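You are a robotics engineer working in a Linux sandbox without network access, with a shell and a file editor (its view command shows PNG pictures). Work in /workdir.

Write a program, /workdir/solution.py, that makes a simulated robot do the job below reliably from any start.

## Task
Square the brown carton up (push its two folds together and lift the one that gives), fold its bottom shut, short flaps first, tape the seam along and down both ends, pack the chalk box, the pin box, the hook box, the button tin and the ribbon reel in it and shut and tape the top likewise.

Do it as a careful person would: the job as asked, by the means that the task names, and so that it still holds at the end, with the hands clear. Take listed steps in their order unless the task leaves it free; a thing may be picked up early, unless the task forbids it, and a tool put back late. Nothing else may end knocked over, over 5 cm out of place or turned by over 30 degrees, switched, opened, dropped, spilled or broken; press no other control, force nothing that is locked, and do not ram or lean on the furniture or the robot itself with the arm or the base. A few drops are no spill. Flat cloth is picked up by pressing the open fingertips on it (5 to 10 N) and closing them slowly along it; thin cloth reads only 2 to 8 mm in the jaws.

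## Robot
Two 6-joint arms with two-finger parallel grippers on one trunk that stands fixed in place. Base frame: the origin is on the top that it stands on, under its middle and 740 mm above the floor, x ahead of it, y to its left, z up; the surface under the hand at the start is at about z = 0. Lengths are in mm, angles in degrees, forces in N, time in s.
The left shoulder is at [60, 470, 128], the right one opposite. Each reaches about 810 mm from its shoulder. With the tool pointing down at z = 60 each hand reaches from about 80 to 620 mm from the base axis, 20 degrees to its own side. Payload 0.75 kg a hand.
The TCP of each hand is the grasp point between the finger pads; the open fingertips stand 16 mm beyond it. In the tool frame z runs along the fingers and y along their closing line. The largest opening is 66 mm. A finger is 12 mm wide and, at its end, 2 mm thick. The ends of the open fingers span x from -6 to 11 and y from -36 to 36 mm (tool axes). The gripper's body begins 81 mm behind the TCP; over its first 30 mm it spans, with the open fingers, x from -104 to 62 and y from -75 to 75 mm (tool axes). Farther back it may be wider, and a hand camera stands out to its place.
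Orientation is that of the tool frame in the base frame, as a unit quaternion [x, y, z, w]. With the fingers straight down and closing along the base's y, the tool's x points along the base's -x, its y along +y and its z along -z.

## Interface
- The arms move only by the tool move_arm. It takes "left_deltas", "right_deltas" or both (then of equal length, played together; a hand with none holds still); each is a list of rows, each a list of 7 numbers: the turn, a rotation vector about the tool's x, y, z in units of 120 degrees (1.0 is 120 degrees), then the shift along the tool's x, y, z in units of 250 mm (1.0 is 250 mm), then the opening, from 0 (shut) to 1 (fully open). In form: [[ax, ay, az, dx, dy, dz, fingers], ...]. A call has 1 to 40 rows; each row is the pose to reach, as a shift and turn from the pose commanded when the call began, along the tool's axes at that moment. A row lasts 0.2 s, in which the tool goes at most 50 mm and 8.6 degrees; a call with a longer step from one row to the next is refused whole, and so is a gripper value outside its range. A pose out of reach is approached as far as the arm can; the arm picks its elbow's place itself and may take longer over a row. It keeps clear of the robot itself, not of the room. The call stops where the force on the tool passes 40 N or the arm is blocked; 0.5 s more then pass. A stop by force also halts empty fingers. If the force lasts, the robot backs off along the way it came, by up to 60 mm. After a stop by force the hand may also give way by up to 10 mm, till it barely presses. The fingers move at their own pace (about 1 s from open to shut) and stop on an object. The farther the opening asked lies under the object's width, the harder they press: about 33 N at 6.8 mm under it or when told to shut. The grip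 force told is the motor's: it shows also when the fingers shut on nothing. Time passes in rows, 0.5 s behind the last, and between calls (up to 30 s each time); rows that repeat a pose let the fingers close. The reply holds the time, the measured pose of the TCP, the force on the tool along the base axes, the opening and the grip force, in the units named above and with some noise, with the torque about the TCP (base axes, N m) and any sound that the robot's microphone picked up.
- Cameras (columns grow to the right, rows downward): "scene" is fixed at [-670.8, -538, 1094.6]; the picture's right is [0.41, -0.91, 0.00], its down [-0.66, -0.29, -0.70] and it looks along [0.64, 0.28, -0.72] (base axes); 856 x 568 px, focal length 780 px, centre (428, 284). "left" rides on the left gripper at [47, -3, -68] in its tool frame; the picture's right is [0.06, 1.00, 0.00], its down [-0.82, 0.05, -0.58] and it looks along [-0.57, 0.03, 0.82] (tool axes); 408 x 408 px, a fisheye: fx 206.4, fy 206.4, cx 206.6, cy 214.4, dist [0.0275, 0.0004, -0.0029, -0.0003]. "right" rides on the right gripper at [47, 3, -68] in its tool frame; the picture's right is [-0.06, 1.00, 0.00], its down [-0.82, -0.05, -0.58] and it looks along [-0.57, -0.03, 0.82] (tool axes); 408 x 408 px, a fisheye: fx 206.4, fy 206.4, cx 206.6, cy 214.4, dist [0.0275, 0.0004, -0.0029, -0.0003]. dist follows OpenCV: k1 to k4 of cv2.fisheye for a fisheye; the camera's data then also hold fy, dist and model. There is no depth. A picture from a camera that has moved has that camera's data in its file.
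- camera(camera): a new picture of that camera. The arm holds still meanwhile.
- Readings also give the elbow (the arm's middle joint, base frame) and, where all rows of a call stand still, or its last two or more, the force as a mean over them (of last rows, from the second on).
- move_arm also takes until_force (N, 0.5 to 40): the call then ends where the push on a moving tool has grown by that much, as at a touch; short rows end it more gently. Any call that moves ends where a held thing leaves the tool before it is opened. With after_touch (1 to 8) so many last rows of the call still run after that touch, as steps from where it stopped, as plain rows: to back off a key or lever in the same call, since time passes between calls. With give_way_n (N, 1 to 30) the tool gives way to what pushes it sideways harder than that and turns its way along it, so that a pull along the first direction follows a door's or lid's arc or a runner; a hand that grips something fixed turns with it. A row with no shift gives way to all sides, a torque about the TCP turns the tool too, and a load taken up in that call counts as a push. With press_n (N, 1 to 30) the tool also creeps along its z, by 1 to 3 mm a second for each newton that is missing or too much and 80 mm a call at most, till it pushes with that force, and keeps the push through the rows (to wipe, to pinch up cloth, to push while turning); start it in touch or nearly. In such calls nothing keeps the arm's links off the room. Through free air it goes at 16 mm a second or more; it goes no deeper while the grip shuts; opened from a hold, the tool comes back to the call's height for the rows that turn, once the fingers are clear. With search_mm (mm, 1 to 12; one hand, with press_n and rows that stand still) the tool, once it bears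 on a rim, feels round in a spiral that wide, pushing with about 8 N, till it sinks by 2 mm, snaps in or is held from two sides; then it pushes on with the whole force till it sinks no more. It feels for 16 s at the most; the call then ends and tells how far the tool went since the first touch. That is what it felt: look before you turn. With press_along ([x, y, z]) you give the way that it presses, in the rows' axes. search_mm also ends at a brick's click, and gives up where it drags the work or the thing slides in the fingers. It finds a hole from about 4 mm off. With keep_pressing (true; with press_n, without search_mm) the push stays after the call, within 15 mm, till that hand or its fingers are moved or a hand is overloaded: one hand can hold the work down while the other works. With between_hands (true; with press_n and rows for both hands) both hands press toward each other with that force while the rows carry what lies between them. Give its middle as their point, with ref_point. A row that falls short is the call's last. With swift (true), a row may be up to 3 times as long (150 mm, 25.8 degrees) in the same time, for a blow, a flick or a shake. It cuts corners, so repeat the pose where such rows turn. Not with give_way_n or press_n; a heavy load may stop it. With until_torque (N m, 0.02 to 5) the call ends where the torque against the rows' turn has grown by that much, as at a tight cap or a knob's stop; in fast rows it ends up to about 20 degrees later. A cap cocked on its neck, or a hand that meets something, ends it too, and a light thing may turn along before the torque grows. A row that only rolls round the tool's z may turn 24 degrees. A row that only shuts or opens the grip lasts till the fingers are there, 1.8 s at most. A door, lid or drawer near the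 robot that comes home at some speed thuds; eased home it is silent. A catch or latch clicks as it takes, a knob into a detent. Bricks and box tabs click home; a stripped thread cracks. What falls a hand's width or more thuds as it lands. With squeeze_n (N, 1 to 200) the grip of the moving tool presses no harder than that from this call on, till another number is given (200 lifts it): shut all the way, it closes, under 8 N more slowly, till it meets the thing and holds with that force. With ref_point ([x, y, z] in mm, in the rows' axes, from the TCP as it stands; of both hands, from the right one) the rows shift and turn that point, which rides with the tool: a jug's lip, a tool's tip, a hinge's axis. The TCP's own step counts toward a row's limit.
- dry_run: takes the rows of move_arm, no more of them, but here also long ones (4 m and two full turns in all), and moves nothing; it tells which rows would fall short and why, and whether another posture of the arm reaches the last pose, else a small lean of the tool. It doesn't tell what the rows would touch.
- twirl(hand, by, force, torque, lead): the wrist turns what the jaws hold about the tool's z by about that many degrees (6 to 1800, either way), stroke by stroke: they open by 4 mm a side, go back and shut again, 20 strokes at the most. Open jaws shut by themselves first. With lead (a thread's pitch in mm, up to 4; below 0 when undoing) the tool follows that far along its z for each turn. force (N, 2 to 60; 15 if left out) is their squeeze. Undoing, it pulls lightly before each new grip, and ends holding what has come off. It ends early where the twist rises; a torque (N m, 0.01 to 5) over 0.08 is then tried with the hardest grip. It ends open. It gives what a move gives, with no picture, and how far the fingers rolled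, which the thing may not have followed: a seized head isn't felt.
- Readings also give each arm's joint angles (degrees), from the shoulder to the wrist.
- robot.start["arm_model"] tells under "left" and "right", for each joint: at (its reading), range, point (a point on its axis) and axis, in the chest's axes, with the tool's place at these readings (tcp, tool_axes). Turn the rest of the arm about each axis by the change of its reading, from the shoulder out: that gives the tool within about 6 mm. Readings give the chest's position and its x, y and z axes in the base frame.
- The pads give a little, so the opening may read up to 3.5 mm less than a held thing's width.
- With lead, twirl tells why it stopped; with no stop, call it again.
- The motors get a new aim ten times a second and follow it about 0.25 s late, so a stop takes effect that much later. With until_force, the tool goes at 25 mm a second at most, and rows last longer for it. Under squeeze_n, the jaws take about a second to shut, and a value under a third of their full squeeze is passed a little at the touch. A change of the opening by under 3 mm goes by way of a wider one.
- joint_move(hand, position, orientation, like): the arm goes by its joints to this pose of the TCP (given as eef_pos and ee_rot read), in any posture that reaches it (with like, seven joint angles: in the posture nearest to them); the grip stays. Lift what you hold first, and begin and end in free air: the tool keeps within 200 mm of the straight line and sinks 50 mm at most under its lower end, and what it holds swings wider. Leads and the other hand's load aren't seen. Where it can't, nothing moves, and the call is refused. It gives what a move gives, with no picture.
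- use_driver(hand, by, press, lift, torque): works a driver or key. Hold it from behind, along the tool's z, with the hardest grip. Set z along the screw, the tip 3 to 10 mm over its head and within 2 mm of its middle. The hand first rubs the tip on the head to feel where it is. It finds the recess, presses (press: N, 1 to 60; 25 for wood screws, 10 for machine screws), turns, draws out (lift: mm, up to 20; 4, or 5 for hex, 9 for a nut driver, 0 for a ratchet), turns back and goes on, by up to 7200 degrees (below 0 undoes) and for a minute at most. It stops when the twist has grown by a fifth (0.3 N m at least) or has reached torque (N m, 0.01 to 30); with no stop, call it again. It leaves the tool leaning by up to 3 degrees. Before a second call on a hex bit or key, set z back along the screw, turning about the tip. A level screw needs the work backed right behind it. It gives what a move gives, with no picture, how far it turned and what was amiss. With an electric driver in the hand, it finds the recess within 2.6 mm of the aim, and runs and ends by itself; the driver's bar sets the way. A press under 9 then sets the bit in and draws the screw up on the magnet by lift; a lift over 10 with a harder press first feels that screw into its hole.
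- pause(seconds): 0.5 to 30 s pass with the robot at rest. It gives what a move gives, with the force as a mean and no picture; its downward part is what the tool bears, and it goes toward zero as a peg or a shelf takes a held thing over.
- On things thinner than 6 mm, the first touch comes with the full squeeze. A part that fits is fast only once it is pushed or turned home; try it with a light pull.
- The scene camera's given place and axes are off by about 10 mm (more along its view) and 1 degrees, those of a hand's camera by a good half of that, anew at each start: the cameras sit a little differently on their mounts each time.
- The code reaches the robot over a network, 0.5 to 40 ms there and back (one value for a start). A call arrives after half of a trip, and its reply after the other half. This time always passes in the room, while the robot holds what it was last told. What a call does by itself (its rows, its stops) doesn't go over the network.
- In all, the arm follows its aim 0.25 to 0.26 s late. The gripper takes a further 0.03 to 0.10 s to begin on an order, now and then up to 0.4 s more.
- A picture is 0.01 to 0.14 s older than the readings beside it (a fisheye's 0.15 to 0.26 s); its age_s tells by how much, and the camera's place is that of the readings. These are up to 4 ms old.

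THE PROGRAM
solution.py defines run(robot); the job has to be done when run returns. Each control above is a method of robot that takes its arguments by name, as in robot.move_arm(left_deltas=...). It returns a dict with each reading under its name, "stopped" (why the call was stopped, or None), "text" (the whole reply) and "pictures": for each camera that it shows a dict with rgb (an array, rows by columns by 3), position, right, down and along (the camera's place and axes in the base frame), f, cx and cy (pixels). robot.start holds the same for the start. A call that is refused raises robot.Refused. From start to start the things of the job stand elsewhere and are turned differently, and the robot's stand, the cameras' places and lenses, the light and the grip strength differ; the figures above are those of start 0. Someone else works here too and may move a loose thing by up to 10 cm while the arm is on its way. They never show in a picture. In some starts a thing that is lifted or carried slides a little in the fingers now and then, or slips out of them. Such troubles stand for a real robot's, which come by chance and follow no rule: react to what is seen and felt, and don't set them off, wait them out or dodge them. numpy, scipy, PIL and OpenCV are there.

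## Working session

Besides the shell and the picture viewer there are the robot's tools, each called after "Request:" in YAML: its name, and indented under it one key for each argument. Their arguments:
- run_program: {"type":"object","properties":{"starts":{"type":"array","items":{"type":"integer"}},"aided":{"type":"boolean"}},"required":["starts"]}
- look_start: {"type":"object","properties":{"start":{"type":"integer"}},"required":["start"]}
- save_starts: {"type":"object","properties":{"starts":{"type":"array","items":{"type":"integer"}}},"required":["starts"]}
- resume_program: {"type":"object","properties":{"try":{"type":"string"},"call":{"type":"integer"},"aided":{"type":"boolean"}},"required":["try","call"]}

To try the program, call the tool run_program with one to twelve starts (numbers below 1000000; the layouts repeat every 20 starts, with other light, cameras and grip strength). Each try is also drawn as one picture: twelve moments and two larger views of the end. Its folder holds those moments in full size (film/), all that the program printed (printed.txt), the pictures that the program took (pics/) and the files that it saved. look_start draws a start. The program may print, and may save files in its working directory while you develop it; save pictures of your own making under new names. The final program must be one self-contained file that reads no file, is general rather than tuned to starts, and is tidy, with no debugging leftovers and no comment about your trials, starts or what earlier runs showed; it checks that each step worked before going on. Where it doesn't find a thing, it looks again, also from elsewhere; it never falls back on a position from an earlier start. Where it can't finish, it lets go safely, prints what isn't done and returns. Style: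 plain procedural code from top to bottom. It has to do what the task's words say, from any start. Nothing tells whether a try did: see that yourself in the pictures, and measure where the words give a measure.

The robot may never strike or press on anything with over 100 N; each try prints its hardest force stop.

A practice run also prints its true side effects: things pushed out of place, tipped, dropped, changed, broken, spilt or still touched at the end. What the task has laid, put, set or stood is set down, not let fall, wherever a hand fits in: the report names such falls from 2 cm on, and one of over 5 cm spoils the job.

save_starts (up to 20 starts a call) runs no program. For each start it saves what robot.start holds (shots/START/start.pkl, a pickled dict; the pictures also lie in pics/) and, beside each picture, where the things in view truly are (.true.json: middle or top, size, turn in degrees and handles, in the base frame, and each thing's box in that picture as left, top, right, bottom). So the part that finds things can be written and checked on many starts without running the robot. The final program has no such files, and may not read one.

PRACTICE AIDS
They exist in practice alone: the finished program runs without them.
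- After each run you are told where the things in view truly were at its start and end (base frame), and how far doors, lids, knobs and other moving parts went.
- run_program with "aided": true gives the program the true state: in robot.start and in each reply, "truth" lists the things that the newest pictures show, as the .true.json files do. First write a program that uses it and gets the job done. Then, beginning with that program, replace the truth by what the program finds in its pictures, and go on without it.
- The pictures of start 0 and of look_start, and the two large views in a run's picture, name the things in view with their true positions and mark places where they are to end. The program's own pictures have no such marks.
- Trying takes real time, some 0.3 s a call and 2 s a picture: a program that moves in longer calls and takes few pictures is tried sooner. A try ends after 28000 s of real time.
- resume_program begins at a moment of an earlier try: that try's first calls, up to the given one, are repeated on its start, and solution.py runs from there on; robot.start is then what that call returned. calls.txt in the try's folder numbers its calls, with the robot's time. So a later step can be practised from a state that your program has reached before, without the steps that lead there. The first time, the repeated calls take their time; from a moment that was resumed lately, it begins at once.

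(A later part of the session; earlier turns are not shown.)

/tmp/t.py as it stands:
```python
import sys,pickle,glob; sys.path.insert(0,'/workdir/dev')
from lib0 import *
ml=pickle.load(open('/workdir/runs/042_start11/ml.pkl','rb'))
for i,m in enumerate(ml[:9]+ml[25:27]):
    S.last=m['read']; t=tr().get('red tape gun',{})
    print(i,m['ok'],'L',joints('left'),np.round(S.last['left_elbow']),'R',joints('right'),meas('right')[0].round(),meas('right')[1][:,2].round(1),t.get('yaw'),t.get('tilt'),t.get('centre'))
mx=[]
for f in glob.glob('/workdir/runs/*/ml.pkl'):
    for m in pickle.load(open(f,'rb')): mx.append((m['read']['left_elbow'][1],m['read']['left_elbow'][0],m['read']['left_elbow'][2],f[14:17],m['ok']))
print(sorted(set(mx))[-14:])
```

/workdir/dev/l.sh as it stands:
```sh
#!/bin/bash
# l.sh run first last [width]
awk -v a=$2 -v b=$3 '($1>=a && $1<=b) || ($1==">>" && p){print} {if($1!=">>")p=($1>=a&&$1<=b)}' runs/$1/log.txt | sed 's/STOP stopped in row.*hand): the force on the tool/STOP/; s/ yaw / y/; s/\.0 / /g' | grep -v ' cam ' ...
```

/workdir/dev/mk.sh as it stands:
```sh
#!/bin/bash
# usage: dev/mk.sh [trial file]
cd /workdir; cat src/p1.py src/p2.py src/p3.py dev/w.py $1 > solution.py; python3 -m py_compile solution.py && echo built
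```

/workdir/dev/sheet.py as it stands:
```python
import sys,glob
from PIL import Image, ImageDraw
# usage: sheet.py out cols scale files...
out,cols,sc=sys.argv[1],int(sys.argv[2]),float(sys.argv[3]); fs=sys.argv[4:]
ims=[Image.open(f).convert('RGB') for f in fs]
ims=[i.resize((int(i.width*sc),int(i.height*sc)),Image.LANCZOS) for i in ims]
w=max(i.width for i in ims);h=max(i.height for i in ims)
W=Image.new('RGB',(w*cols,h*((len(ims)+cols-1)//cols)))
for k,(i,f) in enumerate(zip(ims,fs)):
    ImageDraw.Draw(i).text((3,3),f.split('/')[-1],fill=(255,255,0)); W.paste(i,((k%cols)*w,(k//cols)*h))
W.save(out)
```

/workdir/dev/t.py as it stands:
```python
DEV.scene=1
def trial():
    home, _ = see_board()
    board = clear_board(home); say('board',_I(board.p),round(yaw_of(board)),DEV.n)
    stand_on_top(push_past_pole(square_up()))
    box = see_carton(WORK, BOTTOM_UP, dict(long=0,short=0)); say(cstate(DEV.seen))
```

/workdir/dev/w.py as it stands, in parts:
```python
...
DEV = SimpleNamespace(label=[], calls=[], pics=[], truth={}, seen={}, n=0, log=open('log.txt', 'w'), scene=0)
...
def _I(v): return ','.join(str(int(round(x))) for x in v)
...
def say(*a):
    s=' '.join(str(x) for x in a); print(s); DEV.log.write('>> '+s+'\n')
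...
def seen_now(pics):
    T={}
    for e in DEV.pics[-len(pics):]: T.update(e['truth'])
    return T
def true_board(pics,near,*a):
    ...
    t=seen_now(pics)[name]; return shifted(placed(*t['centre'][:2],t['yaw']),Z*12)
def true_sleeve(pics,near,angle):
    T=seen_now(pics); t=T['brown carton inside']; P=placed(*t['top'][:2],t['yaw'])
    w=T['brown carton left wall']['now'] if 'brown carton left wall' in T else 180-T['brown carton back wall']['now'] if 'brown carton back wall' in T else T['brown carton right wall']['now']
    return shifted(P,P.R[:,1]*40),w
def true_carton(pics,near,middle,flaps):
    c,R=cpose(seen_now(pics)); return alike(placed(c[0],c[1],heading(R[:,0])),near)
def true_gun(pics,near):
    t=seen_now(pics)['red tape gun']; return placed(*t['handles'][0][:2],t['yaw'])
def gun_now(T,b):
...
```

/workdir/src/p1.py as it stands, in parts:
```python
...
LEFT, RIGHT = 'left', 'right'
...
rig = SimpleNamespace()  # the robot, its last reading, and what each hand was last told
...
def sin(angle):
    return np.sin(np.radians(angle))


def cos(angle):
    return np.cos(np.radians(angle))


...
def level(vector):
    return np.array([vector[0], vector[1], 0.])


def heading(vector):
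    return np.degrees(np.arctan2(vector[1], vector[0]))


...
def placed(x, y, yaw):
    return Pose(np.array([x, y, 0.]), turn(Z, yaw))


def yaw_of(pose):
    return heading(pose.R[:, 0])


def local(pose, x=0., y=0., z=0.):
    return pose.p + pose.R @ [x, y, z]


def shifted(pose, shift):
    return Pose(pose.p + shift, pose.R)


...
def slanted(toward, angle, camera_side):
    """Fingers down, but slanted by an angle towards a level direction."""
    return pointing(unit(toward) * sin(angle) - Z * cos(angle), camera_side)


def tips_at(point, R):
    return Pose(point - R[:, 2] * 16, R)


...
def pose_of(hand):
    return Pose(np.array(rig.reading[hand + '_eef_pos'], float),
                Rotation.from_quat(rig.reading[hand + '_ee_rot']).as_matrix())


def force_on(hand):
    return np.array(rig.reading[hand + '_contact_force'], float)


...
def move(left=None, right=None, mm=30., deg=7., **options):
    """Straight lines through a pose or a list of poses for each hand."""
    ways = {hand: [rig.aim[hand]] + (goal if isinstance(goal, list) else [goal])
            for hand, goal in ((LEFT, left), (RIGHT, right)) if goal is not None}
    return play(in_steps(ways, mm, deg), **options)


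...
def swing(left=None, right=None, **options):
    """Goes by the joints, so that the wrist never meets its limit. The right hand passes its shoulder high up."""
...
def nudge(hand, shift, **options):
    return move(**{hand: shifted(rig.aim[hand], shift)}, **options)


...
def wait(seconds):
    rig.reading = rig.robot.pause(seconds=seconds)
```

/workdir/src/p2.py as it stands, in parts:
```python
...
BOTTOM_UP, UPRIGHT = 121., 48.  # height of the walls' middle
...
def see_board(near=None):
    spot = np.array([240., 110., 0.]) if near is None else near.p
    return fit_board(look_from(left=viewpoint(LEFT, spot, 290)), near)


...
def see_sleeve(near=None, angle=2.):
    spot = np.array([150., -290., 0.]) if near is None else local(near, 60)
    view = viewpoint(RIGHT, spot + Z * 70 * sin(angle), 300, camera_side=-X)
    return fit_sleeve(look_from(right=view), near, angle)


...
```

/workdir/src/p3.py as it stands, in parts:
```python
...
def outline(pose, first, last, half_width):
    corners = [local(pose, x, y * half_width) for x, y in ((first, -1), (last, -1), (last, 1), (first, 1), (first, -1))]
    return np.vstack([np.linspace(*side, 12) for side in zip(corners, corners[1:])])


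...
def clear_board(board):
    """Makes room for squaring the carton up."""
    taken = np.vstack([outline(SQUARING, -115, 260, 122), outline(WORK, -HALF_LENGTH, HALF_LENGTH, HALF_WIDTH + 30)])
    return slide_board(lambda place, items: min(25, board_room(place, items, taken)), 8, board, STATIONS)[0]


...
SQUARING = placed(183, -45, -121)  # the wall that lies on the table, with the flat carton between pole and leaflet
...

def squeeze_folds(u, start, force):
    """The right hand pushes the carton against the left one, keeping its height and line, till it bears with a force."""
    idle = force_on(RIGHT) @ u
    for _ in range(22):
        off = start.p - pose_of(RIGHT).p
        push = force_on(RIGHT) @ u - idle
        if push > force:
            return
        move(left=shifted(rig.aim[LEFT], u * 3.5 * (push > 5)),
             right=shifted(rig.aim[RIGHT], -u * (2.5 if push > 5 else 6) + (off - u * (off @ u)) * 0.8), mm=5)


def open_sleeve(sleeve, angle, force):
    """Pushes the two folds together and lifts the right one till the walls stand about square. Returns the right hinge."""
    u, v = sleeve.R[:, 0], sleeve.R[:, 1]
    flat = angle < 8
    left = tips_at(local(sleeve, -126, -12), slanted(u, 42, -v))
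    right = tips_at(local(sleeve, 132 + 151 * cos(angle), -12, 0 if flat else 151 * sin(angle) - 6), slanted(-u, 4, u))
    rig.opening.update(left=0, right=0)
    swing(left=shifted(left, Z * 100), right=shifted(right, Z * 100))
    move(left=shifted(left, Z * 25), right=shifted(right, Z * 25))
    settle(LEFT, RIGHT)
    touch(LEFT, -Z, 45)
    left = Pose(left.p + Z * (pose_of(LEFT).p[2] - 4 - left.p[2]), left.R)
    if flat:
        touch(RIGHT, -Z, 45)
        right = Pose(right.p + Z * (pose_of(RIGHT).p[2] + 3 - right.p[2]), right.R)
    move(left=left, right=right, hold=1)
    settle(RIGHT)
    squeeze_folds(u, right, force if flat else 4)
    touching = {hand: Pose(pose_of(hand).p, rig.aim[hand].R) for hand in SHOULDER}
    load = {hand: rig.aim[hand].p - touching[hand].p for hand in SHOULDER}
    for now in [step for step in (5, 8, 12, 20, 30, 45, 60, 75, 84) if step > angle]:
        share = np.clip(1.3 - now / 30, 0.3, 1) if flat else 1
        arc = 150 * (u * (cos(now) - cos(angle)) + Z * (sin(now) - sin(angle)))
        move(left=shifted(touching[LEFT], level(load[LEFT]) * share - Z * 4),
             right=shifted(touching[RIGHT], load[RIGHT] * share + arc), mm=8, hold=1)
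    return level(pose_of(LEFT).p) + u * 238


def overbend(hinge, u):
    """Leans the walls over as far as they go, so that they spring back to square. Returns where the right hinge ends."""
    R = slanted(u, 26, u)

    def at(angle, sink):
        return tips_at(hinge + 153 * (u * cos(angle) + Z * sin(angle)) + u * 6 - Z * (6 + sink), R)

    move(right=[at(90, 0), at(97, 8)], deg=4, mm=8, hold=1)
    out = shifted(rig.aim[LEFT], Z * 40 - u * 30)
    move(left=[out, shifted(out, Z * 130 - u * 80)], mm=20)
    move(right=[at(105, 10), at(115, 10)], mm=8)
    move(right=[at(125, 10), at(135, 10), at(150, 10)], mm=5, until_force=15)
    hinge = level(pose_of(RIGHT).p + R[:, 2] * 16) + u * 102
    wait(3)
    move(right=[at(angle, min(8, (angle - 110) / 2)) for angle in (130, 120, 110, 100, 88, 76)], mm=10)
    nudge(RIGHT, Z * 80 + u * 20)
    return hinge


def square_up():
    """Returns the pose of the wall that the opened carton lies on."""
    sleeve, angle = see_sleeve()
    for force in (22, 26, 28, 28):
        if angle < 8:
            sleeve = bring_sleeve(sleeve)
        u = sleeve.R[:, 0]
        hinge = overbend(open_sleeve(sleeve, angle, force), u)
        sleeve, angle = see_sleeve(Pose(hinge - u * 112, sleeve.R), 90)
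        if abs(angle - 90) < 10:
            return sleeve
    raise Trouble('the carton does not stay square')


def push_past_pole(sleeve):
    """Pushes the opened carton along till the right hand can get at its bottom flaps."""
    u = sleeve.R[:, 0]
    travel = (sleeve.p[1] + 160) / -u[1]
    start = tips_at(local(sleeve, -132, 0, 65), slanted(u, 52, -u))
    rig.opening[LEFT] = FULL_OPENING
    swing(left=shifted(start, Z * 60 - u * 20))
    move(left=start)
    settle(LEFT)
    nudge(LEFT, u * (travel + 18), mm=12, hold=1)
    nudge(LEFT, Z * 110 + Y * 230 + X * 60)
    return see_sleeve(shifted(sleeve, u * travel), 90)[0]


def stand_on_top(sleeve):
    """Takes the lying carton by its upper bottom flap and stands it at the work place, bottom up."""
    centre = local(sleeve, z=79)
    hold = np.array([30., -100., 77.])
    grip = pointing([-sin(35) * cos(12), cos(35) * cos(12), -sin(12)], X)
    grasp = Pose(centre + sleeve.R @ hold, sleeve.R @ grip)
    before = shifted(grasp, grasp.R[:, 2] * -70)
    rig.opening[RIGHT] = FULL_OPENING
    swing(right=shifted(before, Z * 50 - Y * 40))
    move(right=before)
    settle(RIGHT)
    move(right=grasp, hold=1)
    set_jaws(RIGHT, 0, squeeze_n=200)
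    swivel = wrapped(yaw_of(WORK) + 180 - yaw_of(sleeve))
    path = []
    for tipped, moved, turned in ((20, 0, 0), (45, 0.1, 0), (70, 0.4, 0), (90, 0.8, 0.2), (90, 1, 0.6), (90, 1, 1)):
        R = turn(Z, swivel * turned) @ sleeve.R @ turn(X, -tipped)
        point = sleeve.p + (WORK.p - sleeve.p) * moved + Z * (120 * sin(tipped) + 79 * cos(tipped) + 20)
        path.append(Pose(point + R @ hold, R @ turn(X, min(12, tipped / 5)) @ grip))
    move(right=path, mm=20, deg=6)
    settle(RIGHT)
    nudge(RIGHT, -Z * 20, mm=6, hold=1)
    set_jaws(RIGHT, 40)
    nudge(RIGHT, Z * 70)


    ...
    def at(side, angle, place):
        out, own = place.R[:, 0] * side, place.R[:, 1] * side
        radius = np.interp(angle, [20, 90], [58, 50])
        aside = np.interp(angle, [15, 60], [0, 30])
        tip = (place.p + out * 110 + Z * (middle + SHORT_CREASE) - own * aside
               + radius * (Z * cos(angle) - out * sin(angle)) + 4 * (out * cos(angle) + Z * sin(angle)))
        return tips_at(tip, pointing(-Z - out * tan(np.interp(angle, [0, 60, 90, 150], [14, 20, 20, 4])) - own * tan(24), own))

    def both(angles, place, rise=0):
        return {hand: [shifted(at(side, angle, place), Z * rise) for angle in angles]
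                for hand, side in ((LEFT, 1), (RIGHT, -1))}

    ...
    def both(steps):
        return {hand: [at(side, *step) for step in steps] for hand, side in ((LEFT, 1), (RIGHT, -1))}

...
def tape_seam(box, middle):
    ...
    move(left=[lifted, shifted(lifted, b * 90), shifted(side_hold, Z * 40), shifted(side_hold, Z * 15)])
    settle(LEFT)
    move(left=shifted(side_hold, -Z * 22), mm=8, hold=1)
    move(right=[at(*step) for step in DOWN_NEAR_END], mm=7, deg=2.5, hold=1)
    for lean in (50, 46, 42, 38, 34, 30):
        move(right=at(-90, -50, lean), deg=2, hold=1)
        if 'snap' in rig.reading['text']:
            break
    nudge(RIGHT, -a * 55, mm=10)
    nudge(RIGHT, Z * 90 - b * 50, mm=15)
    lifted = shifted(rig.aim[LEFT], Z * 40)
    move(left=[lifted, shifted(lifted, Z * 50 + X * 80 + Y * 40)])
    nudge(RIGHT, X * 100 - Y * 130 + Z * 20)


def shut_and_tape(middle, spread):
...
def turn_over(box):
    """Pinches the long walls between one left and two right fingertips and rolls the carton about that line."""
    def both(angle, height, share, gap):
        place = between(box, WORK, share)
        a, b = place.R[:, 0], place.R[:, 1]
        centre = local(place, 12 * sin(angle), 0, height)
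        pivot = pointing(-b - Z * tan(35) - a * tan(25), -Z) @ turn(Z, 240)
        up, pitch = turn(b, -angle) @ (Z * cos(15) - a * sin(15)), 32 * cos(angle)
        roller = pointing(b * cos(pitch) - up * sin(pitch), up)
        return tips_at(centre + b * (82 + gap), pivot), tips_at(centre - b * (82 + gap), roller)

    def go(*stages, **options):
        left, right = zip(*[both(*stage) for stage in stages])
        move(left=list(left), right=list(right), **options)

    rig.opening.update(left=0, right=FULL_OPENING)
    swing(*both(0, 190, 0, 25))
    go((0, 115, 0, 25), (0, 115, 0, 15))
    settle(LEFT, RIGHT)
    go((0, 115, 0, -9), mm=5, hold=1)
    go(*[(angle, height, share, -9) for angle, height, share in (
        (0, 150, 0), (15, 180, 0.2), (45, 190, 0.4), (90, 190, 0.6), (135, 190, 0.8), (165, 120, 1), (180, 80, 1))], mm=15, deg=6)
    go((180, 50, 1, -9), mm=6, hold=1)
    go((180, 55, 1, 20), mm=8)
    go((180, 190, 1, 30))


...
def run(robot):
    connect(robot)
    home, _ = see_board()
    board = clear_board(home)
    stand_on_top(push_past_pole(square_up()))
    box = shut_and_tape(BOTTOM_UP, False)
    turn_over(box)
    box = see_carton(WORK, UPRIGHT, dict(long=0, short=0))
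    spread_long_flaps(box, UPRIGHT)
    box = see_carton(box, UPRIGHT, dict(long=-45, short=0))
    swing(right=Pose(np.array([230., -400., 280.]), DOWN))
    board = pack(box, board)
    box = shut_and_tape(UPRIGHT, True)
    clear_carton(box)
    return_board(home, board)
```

```bash
cd /workdir; dev/l.sh 048_start7 62 108 135 | cut -d' ' -f1,2,4- | sed 's/ w0 / /g;s/squeeze_folds/sq/;s/open_sleeve/op/;s/stand_on_top/st/;s/push_past_pole/pp/'; dev/l.sh 048_start0 98 118 135 | cut -d' ' -f1,4- | sed 's/ w0 / /g'
```

```text
62 sq l 248,81,11 e 5,6,4 F -1,10,8 | r 43,-246,20 e -5,-11,-4 F -5,-12,3 | in 158,-6,80 y-122 lW=2  
63 sq l 248,81,11 e 6,9,4 F -2,15,11 | r 43,-246,20 e -6,-13,-5 F -5,-15,2 | in 158,-6,80 y-122 lW=2  
64 sq l 248,81,11 e 8,11,4 F -5,20,16 | r 43,-246,20 e -8,-15,-6 F -7,-14,0 | in 158,-6,80 y-122 lW=2  
65 sq l 248,81,11 e 10,15,4 F -6,27,19 | r 44,-246,20 e -8,-18,-7 F -9,-18,0 | in 158,-6,80 y-122 lW=2  
66 sq l 248,80,11 e 12,17,4 F -6,30,21 | r 44,-246,20 e -9,-20,-7 F -9,-20,1 | in 158,-6,80 y-122 lW=2  
67 op l 249,80,11 e 13,17,4 F -6,30,19 | r 44,-246,24 e -9,-20,-11 F -9,-15,-2 | in 159,-5,81 y-122 lW=2  
68 op l 249,80,11 e 13,17,4 F -6,28,19 | r 43,-246,31 e -10,-21,-12 F -10,-16,-2 | in 160,-4,83 y-122 lW=2  
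69 op l 249,80,11 e 12,15,4 F -4,28,19 | r 43,-245,41 e -10,-20,-11 F -9,-16,-2 | in 161,-2,87 y-122 lW=2  
70 op l 249,80,11 e 9,10,4 F -4,21,15 | r 43,-243,61 e -11,-17,-10 F -9,-15,-1 | in 163,2,92 y-122 lW=2  
71 op l 251,80,11 e 6,5,4 F -1,10,10 | r 45,-239,82 e -12,-16,-10 F -9,-17,1 | in 167,7,98 y-123 lW=2  
72 op l 264,87,11 e 20,12,4 F 4,17,14 | r 50,-218,116 e -19,-15,-6 F -13,-23,4 | in 183,25,106 y-125 lW=2  
73 op l 270,89,11 e 25,14,4 F 5,12,9 | r 82,-180,145 e -5,-3,-1 F -1,-5,-1 | in 176,9,84 y-125 lW=52  
74 op l 269,88,11 e 24,12,4 F 5,8,7 | r 101,-150,160 e -4,-4,-2 F -2,-3,-1 | in 173,5,81 y-125 lW=71  
75 op l 268,87,11 e 23,12,4 F 5,10,7 | r 114,-130,165 e -3,-3,-1 F -1,-4,2 | c 198,-29,77 y54 v 81,-58,0 lW=81  
>> 47-76 t88 c 197,-29,79 y54 v 81,-59,-1 lW=81
77 overbend r 137,-102,166 e -15,-4,13 F -7,-14,20 | c 207,-17,82 y55 v 82,-57,0 lW=93  
78 overbend l 302,170,169 e -1,1,-8 F 1,-1,-2 | c 205,-13,79 y57 v 84,-54,0 lW=94  
79 overbend r 172,-59,138 e -4,0,1 F -1,-4,2 | in 172,3,79 y-123 lW=118  
80 overbend r 198,-19,110 e -15,-17,36 F 1,5,6 | in 177,15,79 y-121 lB=5 lW=135 STOP change 
81 overbend l 302,170,171 e -1,2,-6 F 0,0,0 | r 197,-19,110 e 0,-1,-1 F 2,4,2 | in 177,15,79 y-121 lB=5 lW=135  
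82 overbend r 121,-142,171 e 1,-1,-3 F 1,4,0 | c 211,-8,79 y60 v 86,-51,0 lW=89  
83 overbend r 110,-158,248 e 0,0,-6 F 1,1,-1 | c 211,-8,79 y60 v 86,-51,0 lW=89  
>> 77-84 t108 c 211,-8,79 y60 v 86,-51,0 lW=89
85 see_sleeve r 156,-98,372 e -5,-5,3 F -1,-3,-2 w66 | c 211,-8,78 y60 v 86,-51,0 lW=89  
87 pp l 295,137,132 e 0,2,-3 F 1,0,1 w66 | c 211,-8,78 y60 v 86,-51,0 lW=89  
88 pp l 284,119,72 e -1,1,-2 F 0,0,1 w66 | c 211,-8,78 y60 v 86,-51,0 lW=89  
89 pp l 284,119,72 e -1,0,-3 F -1,1,1 w66 | c 211,-8,78 y60 v 86,-51,0 lW=89  
90 pp l 186,-46,71 e -1,5,-4 F -1,4,0 w66 | in 105,-126,79 y-116 lW=72  
91 pp l 249,178,179 e 1,-2,-6 F 2,-2,-1 w66 | in 105,-126,79 y-116 lW=72  
92 see_sleeve r 90,-214,370 e -4,-2,0 F 0,3,2 w66 | in 105,-126,79 y-116 lW=72  
>> 87-94 t125 lW=72
95 st r -32,-178,223 e -2,-1,3 F 0,0,1 w66 | lW=72  
96 st r -31,-142,173 e -2,-4,2 F 1,-1,1 w66 | lW=72  
97 st r -29,-136,169 e 1,1,-2 F 2,-1,0 w66 | lW=72  
98 st r 37,-123,150 e -1,3,-6 F -2,3,-2 w66 | lW=72  
99 st r 37,-124,151 e -1,3,-5 F -1,1,0 w2 | bB=-7 lW=72  
100 st r 191,-102,234 e 0,0,-6 F 0,-3,-2 w3 | c 168,-38,129 y13 v 0,-6,-100 lW=82  
101 st r 192,-102,239 e 1,0,-1 F 0,-2,-3 w3 | c 172,-38,133 y12 v 2,-6,-100 lW=82  
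102 st r 192,-100,226 e 1,3,6 F 1,0,1 w3 | c 173,-31,124 y12 v 1,0,-100 lW=82  
103 st r 192,-100,226 e 1,3,6 F 0,0,1 w40 | c 173,-31,122 y11 v -1,0,-100 lW=82  
104 st r 192,-99,287 e 1,3,-3 F 0,-1,-2 w40 | c 174,-30,122 y12 v 0,1,-100 lW=82  
>> 95-105 t147 c 175,-31,122 y11 v 1,0,-100 lW=82
106 see_carton l 240,101,328 e 1,1,-4 F -1,1,-2 w66 | r 189,-143,331 e 0,3,0 F 2,2,2 w66 | c 174,-31,122 y11 v 0,0,-100 lW=82  
>> c y13 v 5,-12,-99 lW=82
98 l 258,70,9 e 21,15,4 F 2,18,12 | r 44,-244,18 e -11,-16,-5 F -10,-16,1 | in 168,-13,80 y-125 lW=2  
99 l 261,68,9 e 26,16,4 F 4,18,10 | r 44,-244,19 e -12,-18,-5 F -10,-18,-1 | in 171,-13,80 y-126 lW=2  
100 l 264,67,9 e 30,18,4 F 5,20,11 | r 43,-243,18 e -13,-19,-6 F -11,-20,0 | in 172,-13,80 y-126 lW=2  
101 l 264,67,9 e 31,18,4 F 6,18,9 | r 44,-243,22 e -13,-20,-10 F -11,-16,-3 | in 173,-13,81 y-126 lW=2  
102 l 264,67,9 e 31,18,4 F 5,18,9 | r 44,-242,29 e -13,-20,-11 F -11,-16,-3 | in 174,-12,83 y-126 lW=2  
103 l 265,67,9 e 28,16,4 F 4,18,10 | r 44,-241,39 e -13,-18,-11 F -11,-15,-2 | in 175,-10,86 y-126 lW=2  
104 l 266,67,9 e 21,11,4 F 3,12,5 | r 45,-238,61 e -12,-14,-8 F -10,-13,-1 | in 179,-5,92 y-127 lW=2  
105 l 268,69,8 e 13,7,4 F 1,8,5 | r 47,-231,85 e -11,-11,-5 F -6,-9,0 | in 185,3,99 y-127 lW=2  
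106 l 275,74,8 e 21,12,4 F 4,13,11 | r 52,-213,118 e -20,-12,-3 F -12,-19,4 | in 195,17,107 y-129 lW=2  
107 l 280,75,9 e 25,14,4 F 5,10,6 | r 82,-179,144 e -6,-5,-1 F -1,-4,0 | in 186,1,85 y-128 lW=51  
108 l 277,74,8 e 22,12,4 F 4,7,8 | r 104,-148,160 e -4,-4,0 F -2,-4,-2 | in 182,-3,82 y-129 lW=72  
109 l 276,72,9 e 21,11,4 F 4,6,6 | r 116,-128,164 e -4,-4,0 F -2,-4,-1 | c 203,-38,77 y51 v 77,-64,1 lW=82  
>> t125 c 203,-37,80 y51 v 77,-64,1 lW=82
111 r 150,-112,163 e -7,-1,11 F -3,-6,14 | c 218,-31,81 y55 v 82,-58,0 lW=94  
112 l 313,156,164 e -2,3,-10 F 0,-1,-2 | c 217,-29,78 y56 v 83,-56,0 lW=93  
113 r 178,-71,146 e -3,1,9 F 0,0,10 | in 181,-12,79 y-124 lW=115  
114 r 199,-35,116 e -20,-20,41 F 1,5,3 | in 181,-13,79 y-125 lW=135 STOP change 
115 l 314,156,166 e -1,3,-8 F 0,1,0 | r 199,-35,116 e 0,0,0 F 2,4,1 | in 181,-13,79 y-125 lW=135  
116 r 123,-156,173 e 3,0,-1 F 1,4,1 | c 213,-36,79 y55 v 82,-57,0 lW=89  
117 r 110,-177,249 e 1,-4,-5 F 0,0,-2 | c 213,-36,79 y55 v 82,-57,0 lW=89  
>> t144 c 213,-36,79 y55 v 82,-57,0 lW=89
```

View /workdir/runs/048_start7/film.png

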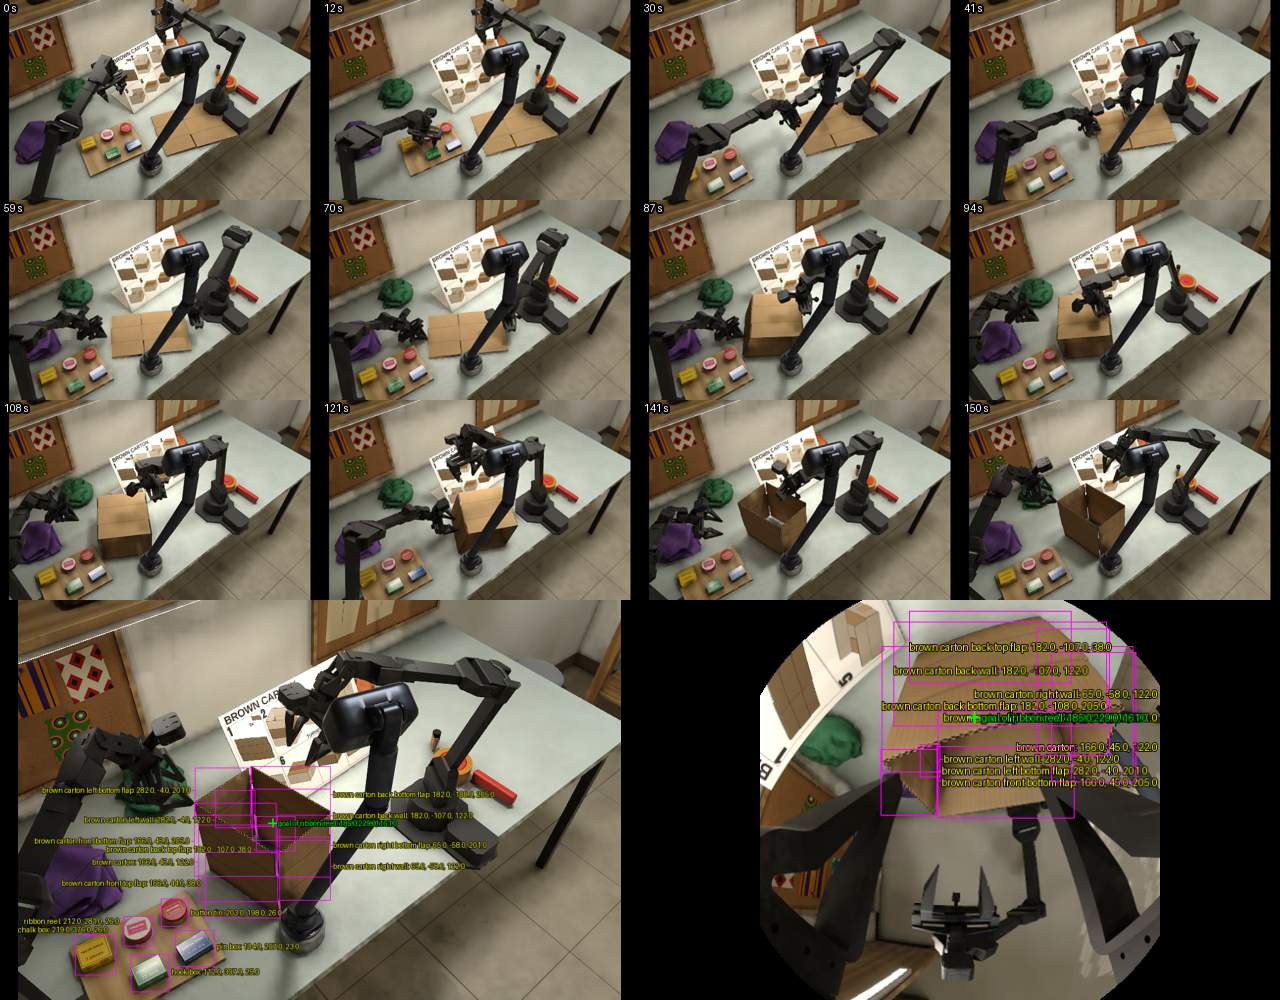

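```bash
cd /workdir
python3 - <<'E'
s=open('src/p3.py').read()
a=s.index('def squeeze_folds('); b=s.index('def open_sleeve')
s=s[:a]+'''def squeeze_folds(u, start, force):
    """The right hand pushes the carton against the left one, keeping its height and line, till it bears with a force."""
    idle, backstop = force_on(RIGHT) @ u, pose_of(LEFT).p
    for _ in range(22):
        off = start.p - pose_of(RIGHT).p
        push = force_on(RIGHT) @ u - idle
        if push > force:
            return
        given, backstop = level(backstop - pose_of(LEFT).p), pose_of(LEFT).p
        move(left=shifted(rig.aim[LEFT], given * 2 + u * 1.5 * (push > 5)),
             right=shifted(rig.aim[RIGHT], -u * (3 if push > 5 else 6) + (off - u * (off @ u)) * 0.8), mm=5)


'''+s[b:]
s=s.replace("    wait(3)\n    move(right=[at(angle, min","    wait(25)\n    move(right=[at(angle, min")
s=s.replace("start = tips_at(local(sleeve, -132, 0, 65), slanted(u, 52, -u))","start = tips_at(local(sleeve, -134, 0, 35), slanted(u, 43, -u))")
s=s.replace("    return see_sleeve(shifted(sleeve, u * travel), 90)[0]","    return see_sleeve(shifted(sleeve, u * travel), 90)")
s=s.replace("stand_on_top(push_past_pole(square_up()))","stand_on_top(*push_past_pole(square_up()))")
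s=s.replace("def stand_on_top(sleeve):","def stand_on_top(sleeve, angle):").replace("    centre = local(sleeve, z=79)\n    hold = np.array([30., -100., 77.])","    centre = local(sleeve, 151 * cos(angle), 0, 151 * sin(angle) - 73)\n    hold = np.array([20., -100., 77.])")
s=s.replace("if abs(angle - 90) < 10:","if abs(angle - 92) < 12:")
s=s.replace("outline(SQUARING, -115, 260, 122)","outline(SQUARING, -140, 260, 122)")
open('src/p3.py','w').write(s)
s=open('dev/w.py').read()
a=s.index('def true_sleeve'); b=s.index('def true_carton')
s=s[:a]+'''def true_sleeve(pics,near,angle):
    T=seen_now(pics); N=lambda n:T.get('brown carton '+n)
    w=N('left wall')['now'] if N('left wall') else 180-N('back wall')['now'] if N('back wall') else N('right wall')['now']
    if N('inside'): t=N('inside'); P=placed(*t['top'][:2],t['yaw']); return shifted(P,P.R[:,1]*40),w
    t=N('back wall'); P=placed(*t['centre'][:2],heading(t['axis'])+90)
    if P.R[1,0]>0: P=placed(*P.p[:2],yaw_of(P)+180)
    return shifted(P,-P.R[:,0]*150*cos(w)),w
'''+s[b:]
s=s.replace("    T={}\n    for e in DEV.pics","    T={t['name']:t for t in rig.reading.get('truth',[])}\n    for e in DEV.pics")
open('dev/w.py','w').write(s)
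open('dev/t.py','w').write('''DEV.scene=1
def trial():
    home, _ = see_board()
    board = clear_board(home); say('board',_I(board.p),round(yaw_of(board)),DEV.n)
    stand_on_top(*push_past_pole(square_up()))
    box = shut_and_tape(BOTTOM_UP, False)
    turn_over(box)
''')
s=open('src/p3.py').read()
s=s.replace("    nudge(RIGHT, -a * 55, mm=10)\n    nudge(RIGHT, Z * 90 - b * 50, mm=15)","    nudge(RIGHT, -a * 50 - b * 15, mm=10)\n    nudge(RIGHT, Z * 90 - b * 70, mm=15)")
s=s.replace("swing(*both(0, 190, 0, 25))","swing(*[shifted(pose, Z * 60) for pose in both(0, 130, 0, 22)])")
open('src/p3.py','w').write(s)
E
dev/mk.sh dev/t.py
```

```text
built
```

Request:
run_program:
  starts: [7,0]
  aided: true

```text
start 7: the program ran to its end; ended at 183 s after 114 calls; force stops 1, the hardest at 42 N; side effects: pk goods was pushed out of place; carton left bottom is still touched; carton right bottom is still touched; picture: runs/049_start7/film.png
truly, at the start (base frame, mm): brown carton middle [68.0, -226.0, 2.0], turned -111.0 degrees; chalk box middle [256.0, 164.0, 26.0], turned -105.0 degrees; brown carton inside top [31.0, -212.0, 79.0], turned -111.0 degrees; pin box middle [125.0, 6.0, 23.0], turned -98.0 degrees; hook box middle [144.0, 104.0, 25.0], turned -102.0 degrees; button tin middle [220.0, -18.0, 26.0], turned -101.0 degrees; ribbon reel middle [240.0, 72.0, 26.0], turned -111.0 degrees; carton leaflet middle [402.0, -312.0, 133.0], turned -85.0 degrees; trimmings board middle [191.0, 83.0, 6.0], turned -101.0 degrees; brown carton left top flap middle [156.0, -221.0, 8.0], turned to 0.0 degrees (shut 90.0, open 0.0); brown carton left wall middle [81.0, -193.0, 8.0], turned to 2.0 degrees (shut 90.0, open 0.0); brown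 carton front top flap middle [147.0, -255.0, 2.0], turned to 0.0 degrees (shut 90.0, open 0.0); green t-shirt middle [583.0, 54.0, 29.0]; brown carton left bottom flap middle [6.0, -165.0, 8.0], turned to 0.0 degrees (shut 90.0, open 0.0); brown carton back top flap middle [94.0, -395.0, 11.0], turned to 0.0 degrees (shut 90.0, open 0.0); brown carton front bottom flap middle [-10.0, -196.0, 2.0], turned to 0.0 degrees (shut 90.0, open 0.0)
truly, at the end (base frame, mm): brown carton middle [240.0, 67.0, 122.0], turned 173.0 degrees; chalk box middle [219.0, 384.0, 26.0], turned -99.0 degrees; brown carton inside top [230.0, -9.0, 161.0], turned 173.0 degrees; pin box middle [103.0, 215.0, 23.0], turned -92.0 degrees; hook box middle [112.0, 315.0, 25.0], turned -96.0 degrees; button tin middle [204.0, 207.0, 26.0], turned -96.0 degrees; ribbon reel middle [212.0, 290.0, 26.0], turned -106.0 degrees; brown carton left bottom flap middle [325.0, -27.0, 183.0], turned to 59.5 degrees (shut 90.0, open 0.0); brown carton right bottom flap middle [142.0, 5.0, 201.0], turned to 9.8 degrees (shut 90.0, open 0.0); brown carton right wall middle [136.0, 4.0, 122.0], turned to 102.2 degrees (shut 90.0, open 0.0); brown carton back bottom flap middle [251.0, -98.0, 204.0], turned to -17.8 degrees (shut 90.0, open 0.0); brown carton left wall middle [357.0, -24.0, 122.0], turned to 102.2 degrees (shut 90.0, open 0.0); brown carton front bottom flap middle [240.0, 68.0, 205.0], turned to -1.4 degrees (shut 90.0, open 0.0); brown carton back wall middle [253.0, -87.0, 122.0], turned to 77.8 degrees (shut 90.0, open 0.0); brown carton right top flap middle [135.0, 4.0, 42.0], turned to -0.1 degrees (shut 90.0, open 0.0); brown carton left top flap middle [357.0, -24.0, 42.0], turned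 to 0.0 degrees (shut 90.0, open 0.0)
truly, parts that move: brown carton left top flap turns from 90 (shut) to 0 (open) degrees: 0 at the start, 0 to 0 on the way, 0 at the end; brown carton left wall turns from 90 (shut) to 0 (open) degrees: 2 at the start, 2 to 135 on the way, 102.2 at the end; brown carton front top flap turns from 90 (shut) to 0 (open) degrees: 0 at the start, 0 to 1.1 on the way, 1.1 at the end; brown carton left bottom flap turns from 90 (shut) to 0 (open) degrees: 0 at the start, 0 to 59.5 on the way, 59.5 at the end; brown carton back top flap turns from 90 (shut) to 0 (open) degrees: 0 at the start, 0 to 0.6 on the way, 0.5 at the end; brown carton front bottom flap turns from 90 (shut) to 0 (open) degrees: 0 at the start, -1.4 to 0.1 on the way, -1.4 at the end; brown carton back wall turns from 90 (shut) to 0 (open) degrees: 178 at the start, 45 to 178 on the way, 77.8 at the end; brown carton back bottom flap turns from 90 (shut) to 0 (open) degrees: 0 at the start, -17.8 to 0 on the way, -17.8 at the end
board 162,297,0 -96 23
48-78 open_sleeve t89 c 199,-27,79 yaw 56 v 83,-56,-1 lW=81
79-86 overbend t132 c 217,3,79 yaw 59 v 86,-51,0 lW=93
89-96 push_past_pole t149 lW=68
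97-107 stand_on_top t170 c 207,-24,122 yaw 14 v 0,0,-100 lW=89
  !114 fold_short_flaps stopped in row 26 (right hand): the force on the tool passed its limit at 42 N (the readings are from after the stop); the commanded pose is now the measured one 
                                               ~~~~~^^
  File "solution.py", line 1045, in trial
    box = shut_and_tape(BOTTOM_UP, False)
  File "solution.py", line 765, in shut_and_tape
    fold_short_flaps(box, middle, 12)
    ~~~~~~~~~~~~~~~~^^^^^^^^^^^^^^^^^
  File "solution.py", line 1022, in w
    try: r=fn(*a,**k)
           ~~^^^^^^^^
  File "solution.py", line 600, in fold_short_flaps
    move(**both(range(-10, 131, 14), box), mm=8, hold=1)
    ~~~~^^^^^^^^^^^^^^^^^^^^^^^^^^^^^^^^^^^^^^^^^^^^^^^^
  File "solution.py", line 207, in move
    return play(in_steps(ways, mm, deg), **options)
  File "solution.py", line 188, in play
    raise Trouble('the arm was stopped: ' + stopped)
<run_path>.Trouble: the arm was stopped: stopped in row 26 (right hand): the force on the tool passed its limit at 42 N (the readings are from after the stop); the commanded pose is now the measured one

start 0: the program ran to its end; ended at 216 s after 144 calls; force stops 1, the hardest at 43 N; side effects: pk goods was pushed out of place; carton left bottom is still touched; carton front bottom is still touched; carton right bottom is still touched; picture: runs/049_start0/film.png
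truly, at the start (base frame, mm): chalk box middle [176.0, -107.0, 26.0], turned 96.0 degrees; brown carton inside top [117.0, -301.0, 79.0], turned -89.0 degrees; pin box middle [241.0, 87.0, 23.0], turned 104.0 degrees; hook box middle [258.0, -11.0, 25.0], turned 100.0 degrees; button tin middle [143.0, 76.0, 26.0], turned 100.0 degrees; ribbon reel middle [157.0, -15.0, 26.0], turned 90.0 degrees; brown carton back top flap middle [244.0, -448.0, 11.0], turned to 0.0 degrees (shut 90.0, open 0.0); brown carton back wall middle [160.0, -450.0, 11.0], turned to 178.0 degrees (shut 90.0, open 0.0); carton leaflet middle [502.0, -362.0, 133.0], turned -103.0 degrees; purple shorts middle [465.0, 284.0, 22.0]; brown carton front top flap middle [240.0, -298.0, 2.0], turned to 0.0 degrees (shut 90.0, open 0.0); red tape gun middle [179.0, -627.0, 29.0], turned 2.0 degrees; brown carton left top flap middle [236.0, -263.0, 8.0], turned to 0.0 degrees (shut 90.0, open 0.0); brown carton back bottom flap middle [76.0, -452.0, 11.0], turned to 0.0 degrees (shut 90.0, open 0.0); brown carton left wall middle [156.0, -265.0, 8.0], turned to 2.0 degrees (shut 90.0, open 0.0); brown carton front bottom flap middle [73.0, -302.0, 2.0], turned to 0.0 degrees (shut 90.0, open 0.0)
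truly, at the end (base frame, mm): brown carton middle [256.0, 53.0, 121.0], turned 175.0 degrees; chalk box middle [211.0, 196.0, 26.0], turned 120.0 degrees; brown carton inside top [250.0, -23.0, 161.0], turned 175.0 degrees; pin box middle [192.0, 400.0, 23.0], turned 128.0 degrees; hook box middle [248.0, 317.0, 25.0], turned 124.0 degrees; button tin middle [108.0, 349.0, 26.0], turned 124.0 degrees; ribbon reel middle [157.0, 272.0, 26.0], turned 114.0 degrees; brown carton left bottom flap middle [327.0, -31.0, 172.0], turned to 76.2 degrees (shut 90.0, open 0.0); brown carton right bottom flap middle [157.0, -15.0, 198.0], turned to 24.4 degrees (shut 90.0, open 0.0); brown carton right wall middle [141.0, -14.0, 121.0], turned to 92.2 degrees (shut 90.0, open 0.0); brown carton back bottom flap middle [249.0, -101.0, 205.0], turned to -1.3 degrees (shut 90.0, open 0.0); brown carton front bottom flap middle [256.0, 52.0, 205.0], turned to 1.7 degrees (shut 90.0, open 0.0); brown carton left wall middle [364.0, -33.0, 121.0], turned to 92.2 degrees (shut 90.0, open 0.0); brown carton back wall middle [249.0, -100.0, 121.0], turned to 87.8 degrees (shut 90.0, open 0.0); brown carton right top flap middle [141.0, -14.0, 41.0], turned to -0.1 degrees (shut 90.0, open 0.0); brown carton left top flap middle [364.0, -33.0, 41.0], turned to 0.0 degrees (shut 90.0, open 0.0)
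truly, parts that move: brown carton back top flap turns from 90 (shut) to 0 (open) degrees: 0 at the start, 0 to 1 on the way, 1 at the end; brown carton back wall turns from 90 (shut) to 0 (open) degrees: 178 at the start, 45 to 178 on the way, 87.8 at the end; brown carton front top flap turns from 90 (shut) to 0 (open) degrees: 0 at the start, 0 to 1.3 on the way, 1.3 at the end; brown carton left top flap turns from 90 (shut) to 0 (open) degrees: 0 at the start, 0 to 0 on the way, 0 at the end; brown carton back bottom flap turns from 90 (shut) to 0 (open) degrees: 0 at the start, -7.2 to 0 on the way, -1.3 at the end; brown carton left wall turns from 90 (shut) to 0 (open) degrees: 2 at the start, 2 to 135 on the way, 92.2 at the end; brown carton front bottom flap turns from 90 (shut) to 0 (open) degrees: 0 at the start, 0 to 1.7 on the way, 1.7 at the end; brown carton left bottom flap turns from 90 (shut) to 0 (open) degrees: 0 at the start, 0 to 76.2 on the way, 76.2 at the end
board 188,277,0 118 37
77-107 open_sleeve t123 c 198,-34,80 yaw 56 v 82,-57,0 lW=81
108-115 overbend t164 c 209,-23,79 yaw 59 v 86,-51,0 lW=93
118-125 push_past_pole t181 c 135,-169,77 yaw 65 v 91,-42,-1 lW=83
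126-136 stand_on_top t202 c 214,-18,122 yaw 10 v 1,0,-100 lW=84
  !144 fold_short_flaps stopped in row 3 (right hand): the force on the tool passed its limit at 43 N (the readings are from after the stop); the commanded pose is now the measured one 
                    ~~~~~^^
  File "solution.py", line 1045, in trial
    box = shut_and_tape(BOTTOM_UP, False)
  File "solution.py", line 765, in shut_and_tape
    fold_short_flaps(box, middle, 12)
    ~~~~~~~~~~~~~~~~^^^^^^^^^^^^^^^^^
  File "solution.py", line 1022, in w
    try: r=fn(*a,**k)
           ~~^^^^^^^^
  File "solution.py", line 601, in fold_short_flaps
    settle(LEFT, RIGHT)
    ~~~~~~^^^^^^^^^^^^^
  File "solution.py", line 242, in settle
    move(**goals, hold=1)
    ~~~~^^^^^^^^^^^^^^^^^
  File "solution.py", line 207, in move
    return play(in_steps(ways, mm, deg), **options)
  File "solution.py", line 188, in play
    raise Trouble('the arm was stopped: ' + stopped)
<run_path>.Trouble: the arm was stopped: stopped in row 3 (right hand): the force on the tool passed its limit at 43 N (the readings are from after the stop); the commanded pose is now the measured one
```

```bash
cd /workdir; dev/l.sh 049_start7 110 114 190 | cut -d' ' -f1,4- | sed 's/ w0 / /g'; dev/l.sh 049_start0 140 144 190 | cut -d' ' -f1,4- | sed 's/ w0 / /g'; cat dev/e16.py; python3 dev/sheet.py dev/a.png 2 0.8 $(ls runs/049_start7/film/* | tail -1) $(ls runs/049_start0/film/* | tail -1); ls runs/049_start0/film/
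```

```text
111 l 340,18,276 e -2,1,-7 F -4,3,-2 | r 72,-65,282 e 1,0,-1 F 0,-2,-2 | c 207,-24,122 y14 v 0,0,-100 lW=89  
112 l 343,17,211 e 1,0,-17 F 4,-4,1 | r 72,-61,233 e 1,4,5 F 1,0,1 | c 207,-24,122 y14 v 0,0,-100 lW=89  
113 l 342,18,226 e -1,1,-2 F 3,-3,0 | r 70,-65,224 e -1,0,-4 F 1,1,0 | c 207,-24,122 y14 v 0,0,-100 lW=89  
114 l 311,-19,208 e 30,10,60 F 1,2,0 | r 113,-10,187 e -18,8,39 F -2,-2,0 | in 230,-9,161 y173 bB=-18 lB=60 lW=102 rB=10 STOP passed 
>>                                              ~~~~~^^
140 l 349,11,275 e -4,0,-8 F -4,4,-4 | r 73,-50,284 e -2,-2,1 F 0,-3,-1 | c 214,-18,122 y11 v 0,0,-100 lW=84  
141 l 352,9,210 e -1,-2,-18 F 4,-5,1 | r 74,-46,236 e -1,2,8 F 1,1,1 | c 214,-18,122 y11 v 0,0,-100 lW=84  
142 l 353,13,225 e 0,2,-3 F 2,-2,0 | r 74,-48,227 e -1,0,-1 F 0,1,1 | c 214,-18,122 y11 v 0,0,-100 lW=84  
143 l 304,-26,191 e 16,4,44 F 2,8,25 | r 125,1,169 e -14,8,22 F -7,-7,28 | c 252,-22,121 y-4 v 0,0,-100 bB=-3 lB=76 lW=93 rB=22  
144 l 305,-26,190 e 17,4,43 F 1,1,5 | r 127,0,168 e -13,7,20 F -1,-2,1 | c 252,-24,121 y-4 v 0,0,-100 lB=76 lW=92 rB=24 STOP passed  
>>                   ~~~~~^^
def run(robot):
    init(robot); look(); hs=162
    c,a,b=sframe(); S.grip['left']=S.grip['right']=0
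    def Q(s,th,r=50):
        o=a*s; tau=np.interp(th,[90,150],[20,4])
        z=unit(-Z-o*np.tan(rad(tau))+s*b*np.tan(rad(24)))
        return tipat(c+o*110+Z*hs+s*b*30+r*(Z*cos(th)-o*sin(th))+3*(o*cos(th)+Z*sin(th)),frame(z,-s*b))
    jboth(up(Q(-1,35),50),up(Q(1,35),50)); both(Q(-1,35),Q(1,35)); settle('left','right')
    for hold in (1,10,30):
        L=range(70,131,15)
        ways([Q(-1,t) for t in L],[Q(1,t) for t in L],mm=8,hold=1); cs('130')
        if hold==1: settle('left','right'); cs('130s')
        for th in (140,150,160):
            both(Q(-1,th),Q(1,th),mm=8,hold=1); print(fr('left'),fr('right')); cs(str(th))
        S.last=S.robot.pause(seconds=hold)
        ways([Q(-1,135),Q(-1,110),up(Q(-1,70),20)],[Q(1,135),Q(1,110),up(Q(1,70),20)],mm=15); cs('rel'); S.last=S.robot.pause(seconds=5); cs('rel5')
    done()
00_0s.png
01_17s.png
02_33s.png
03_51s.png
04_70s.png
05_87s.png
06_99s.png
07_116s.png
08_130s.png
09_173s.png
10_201s.png
11_216s.png
```

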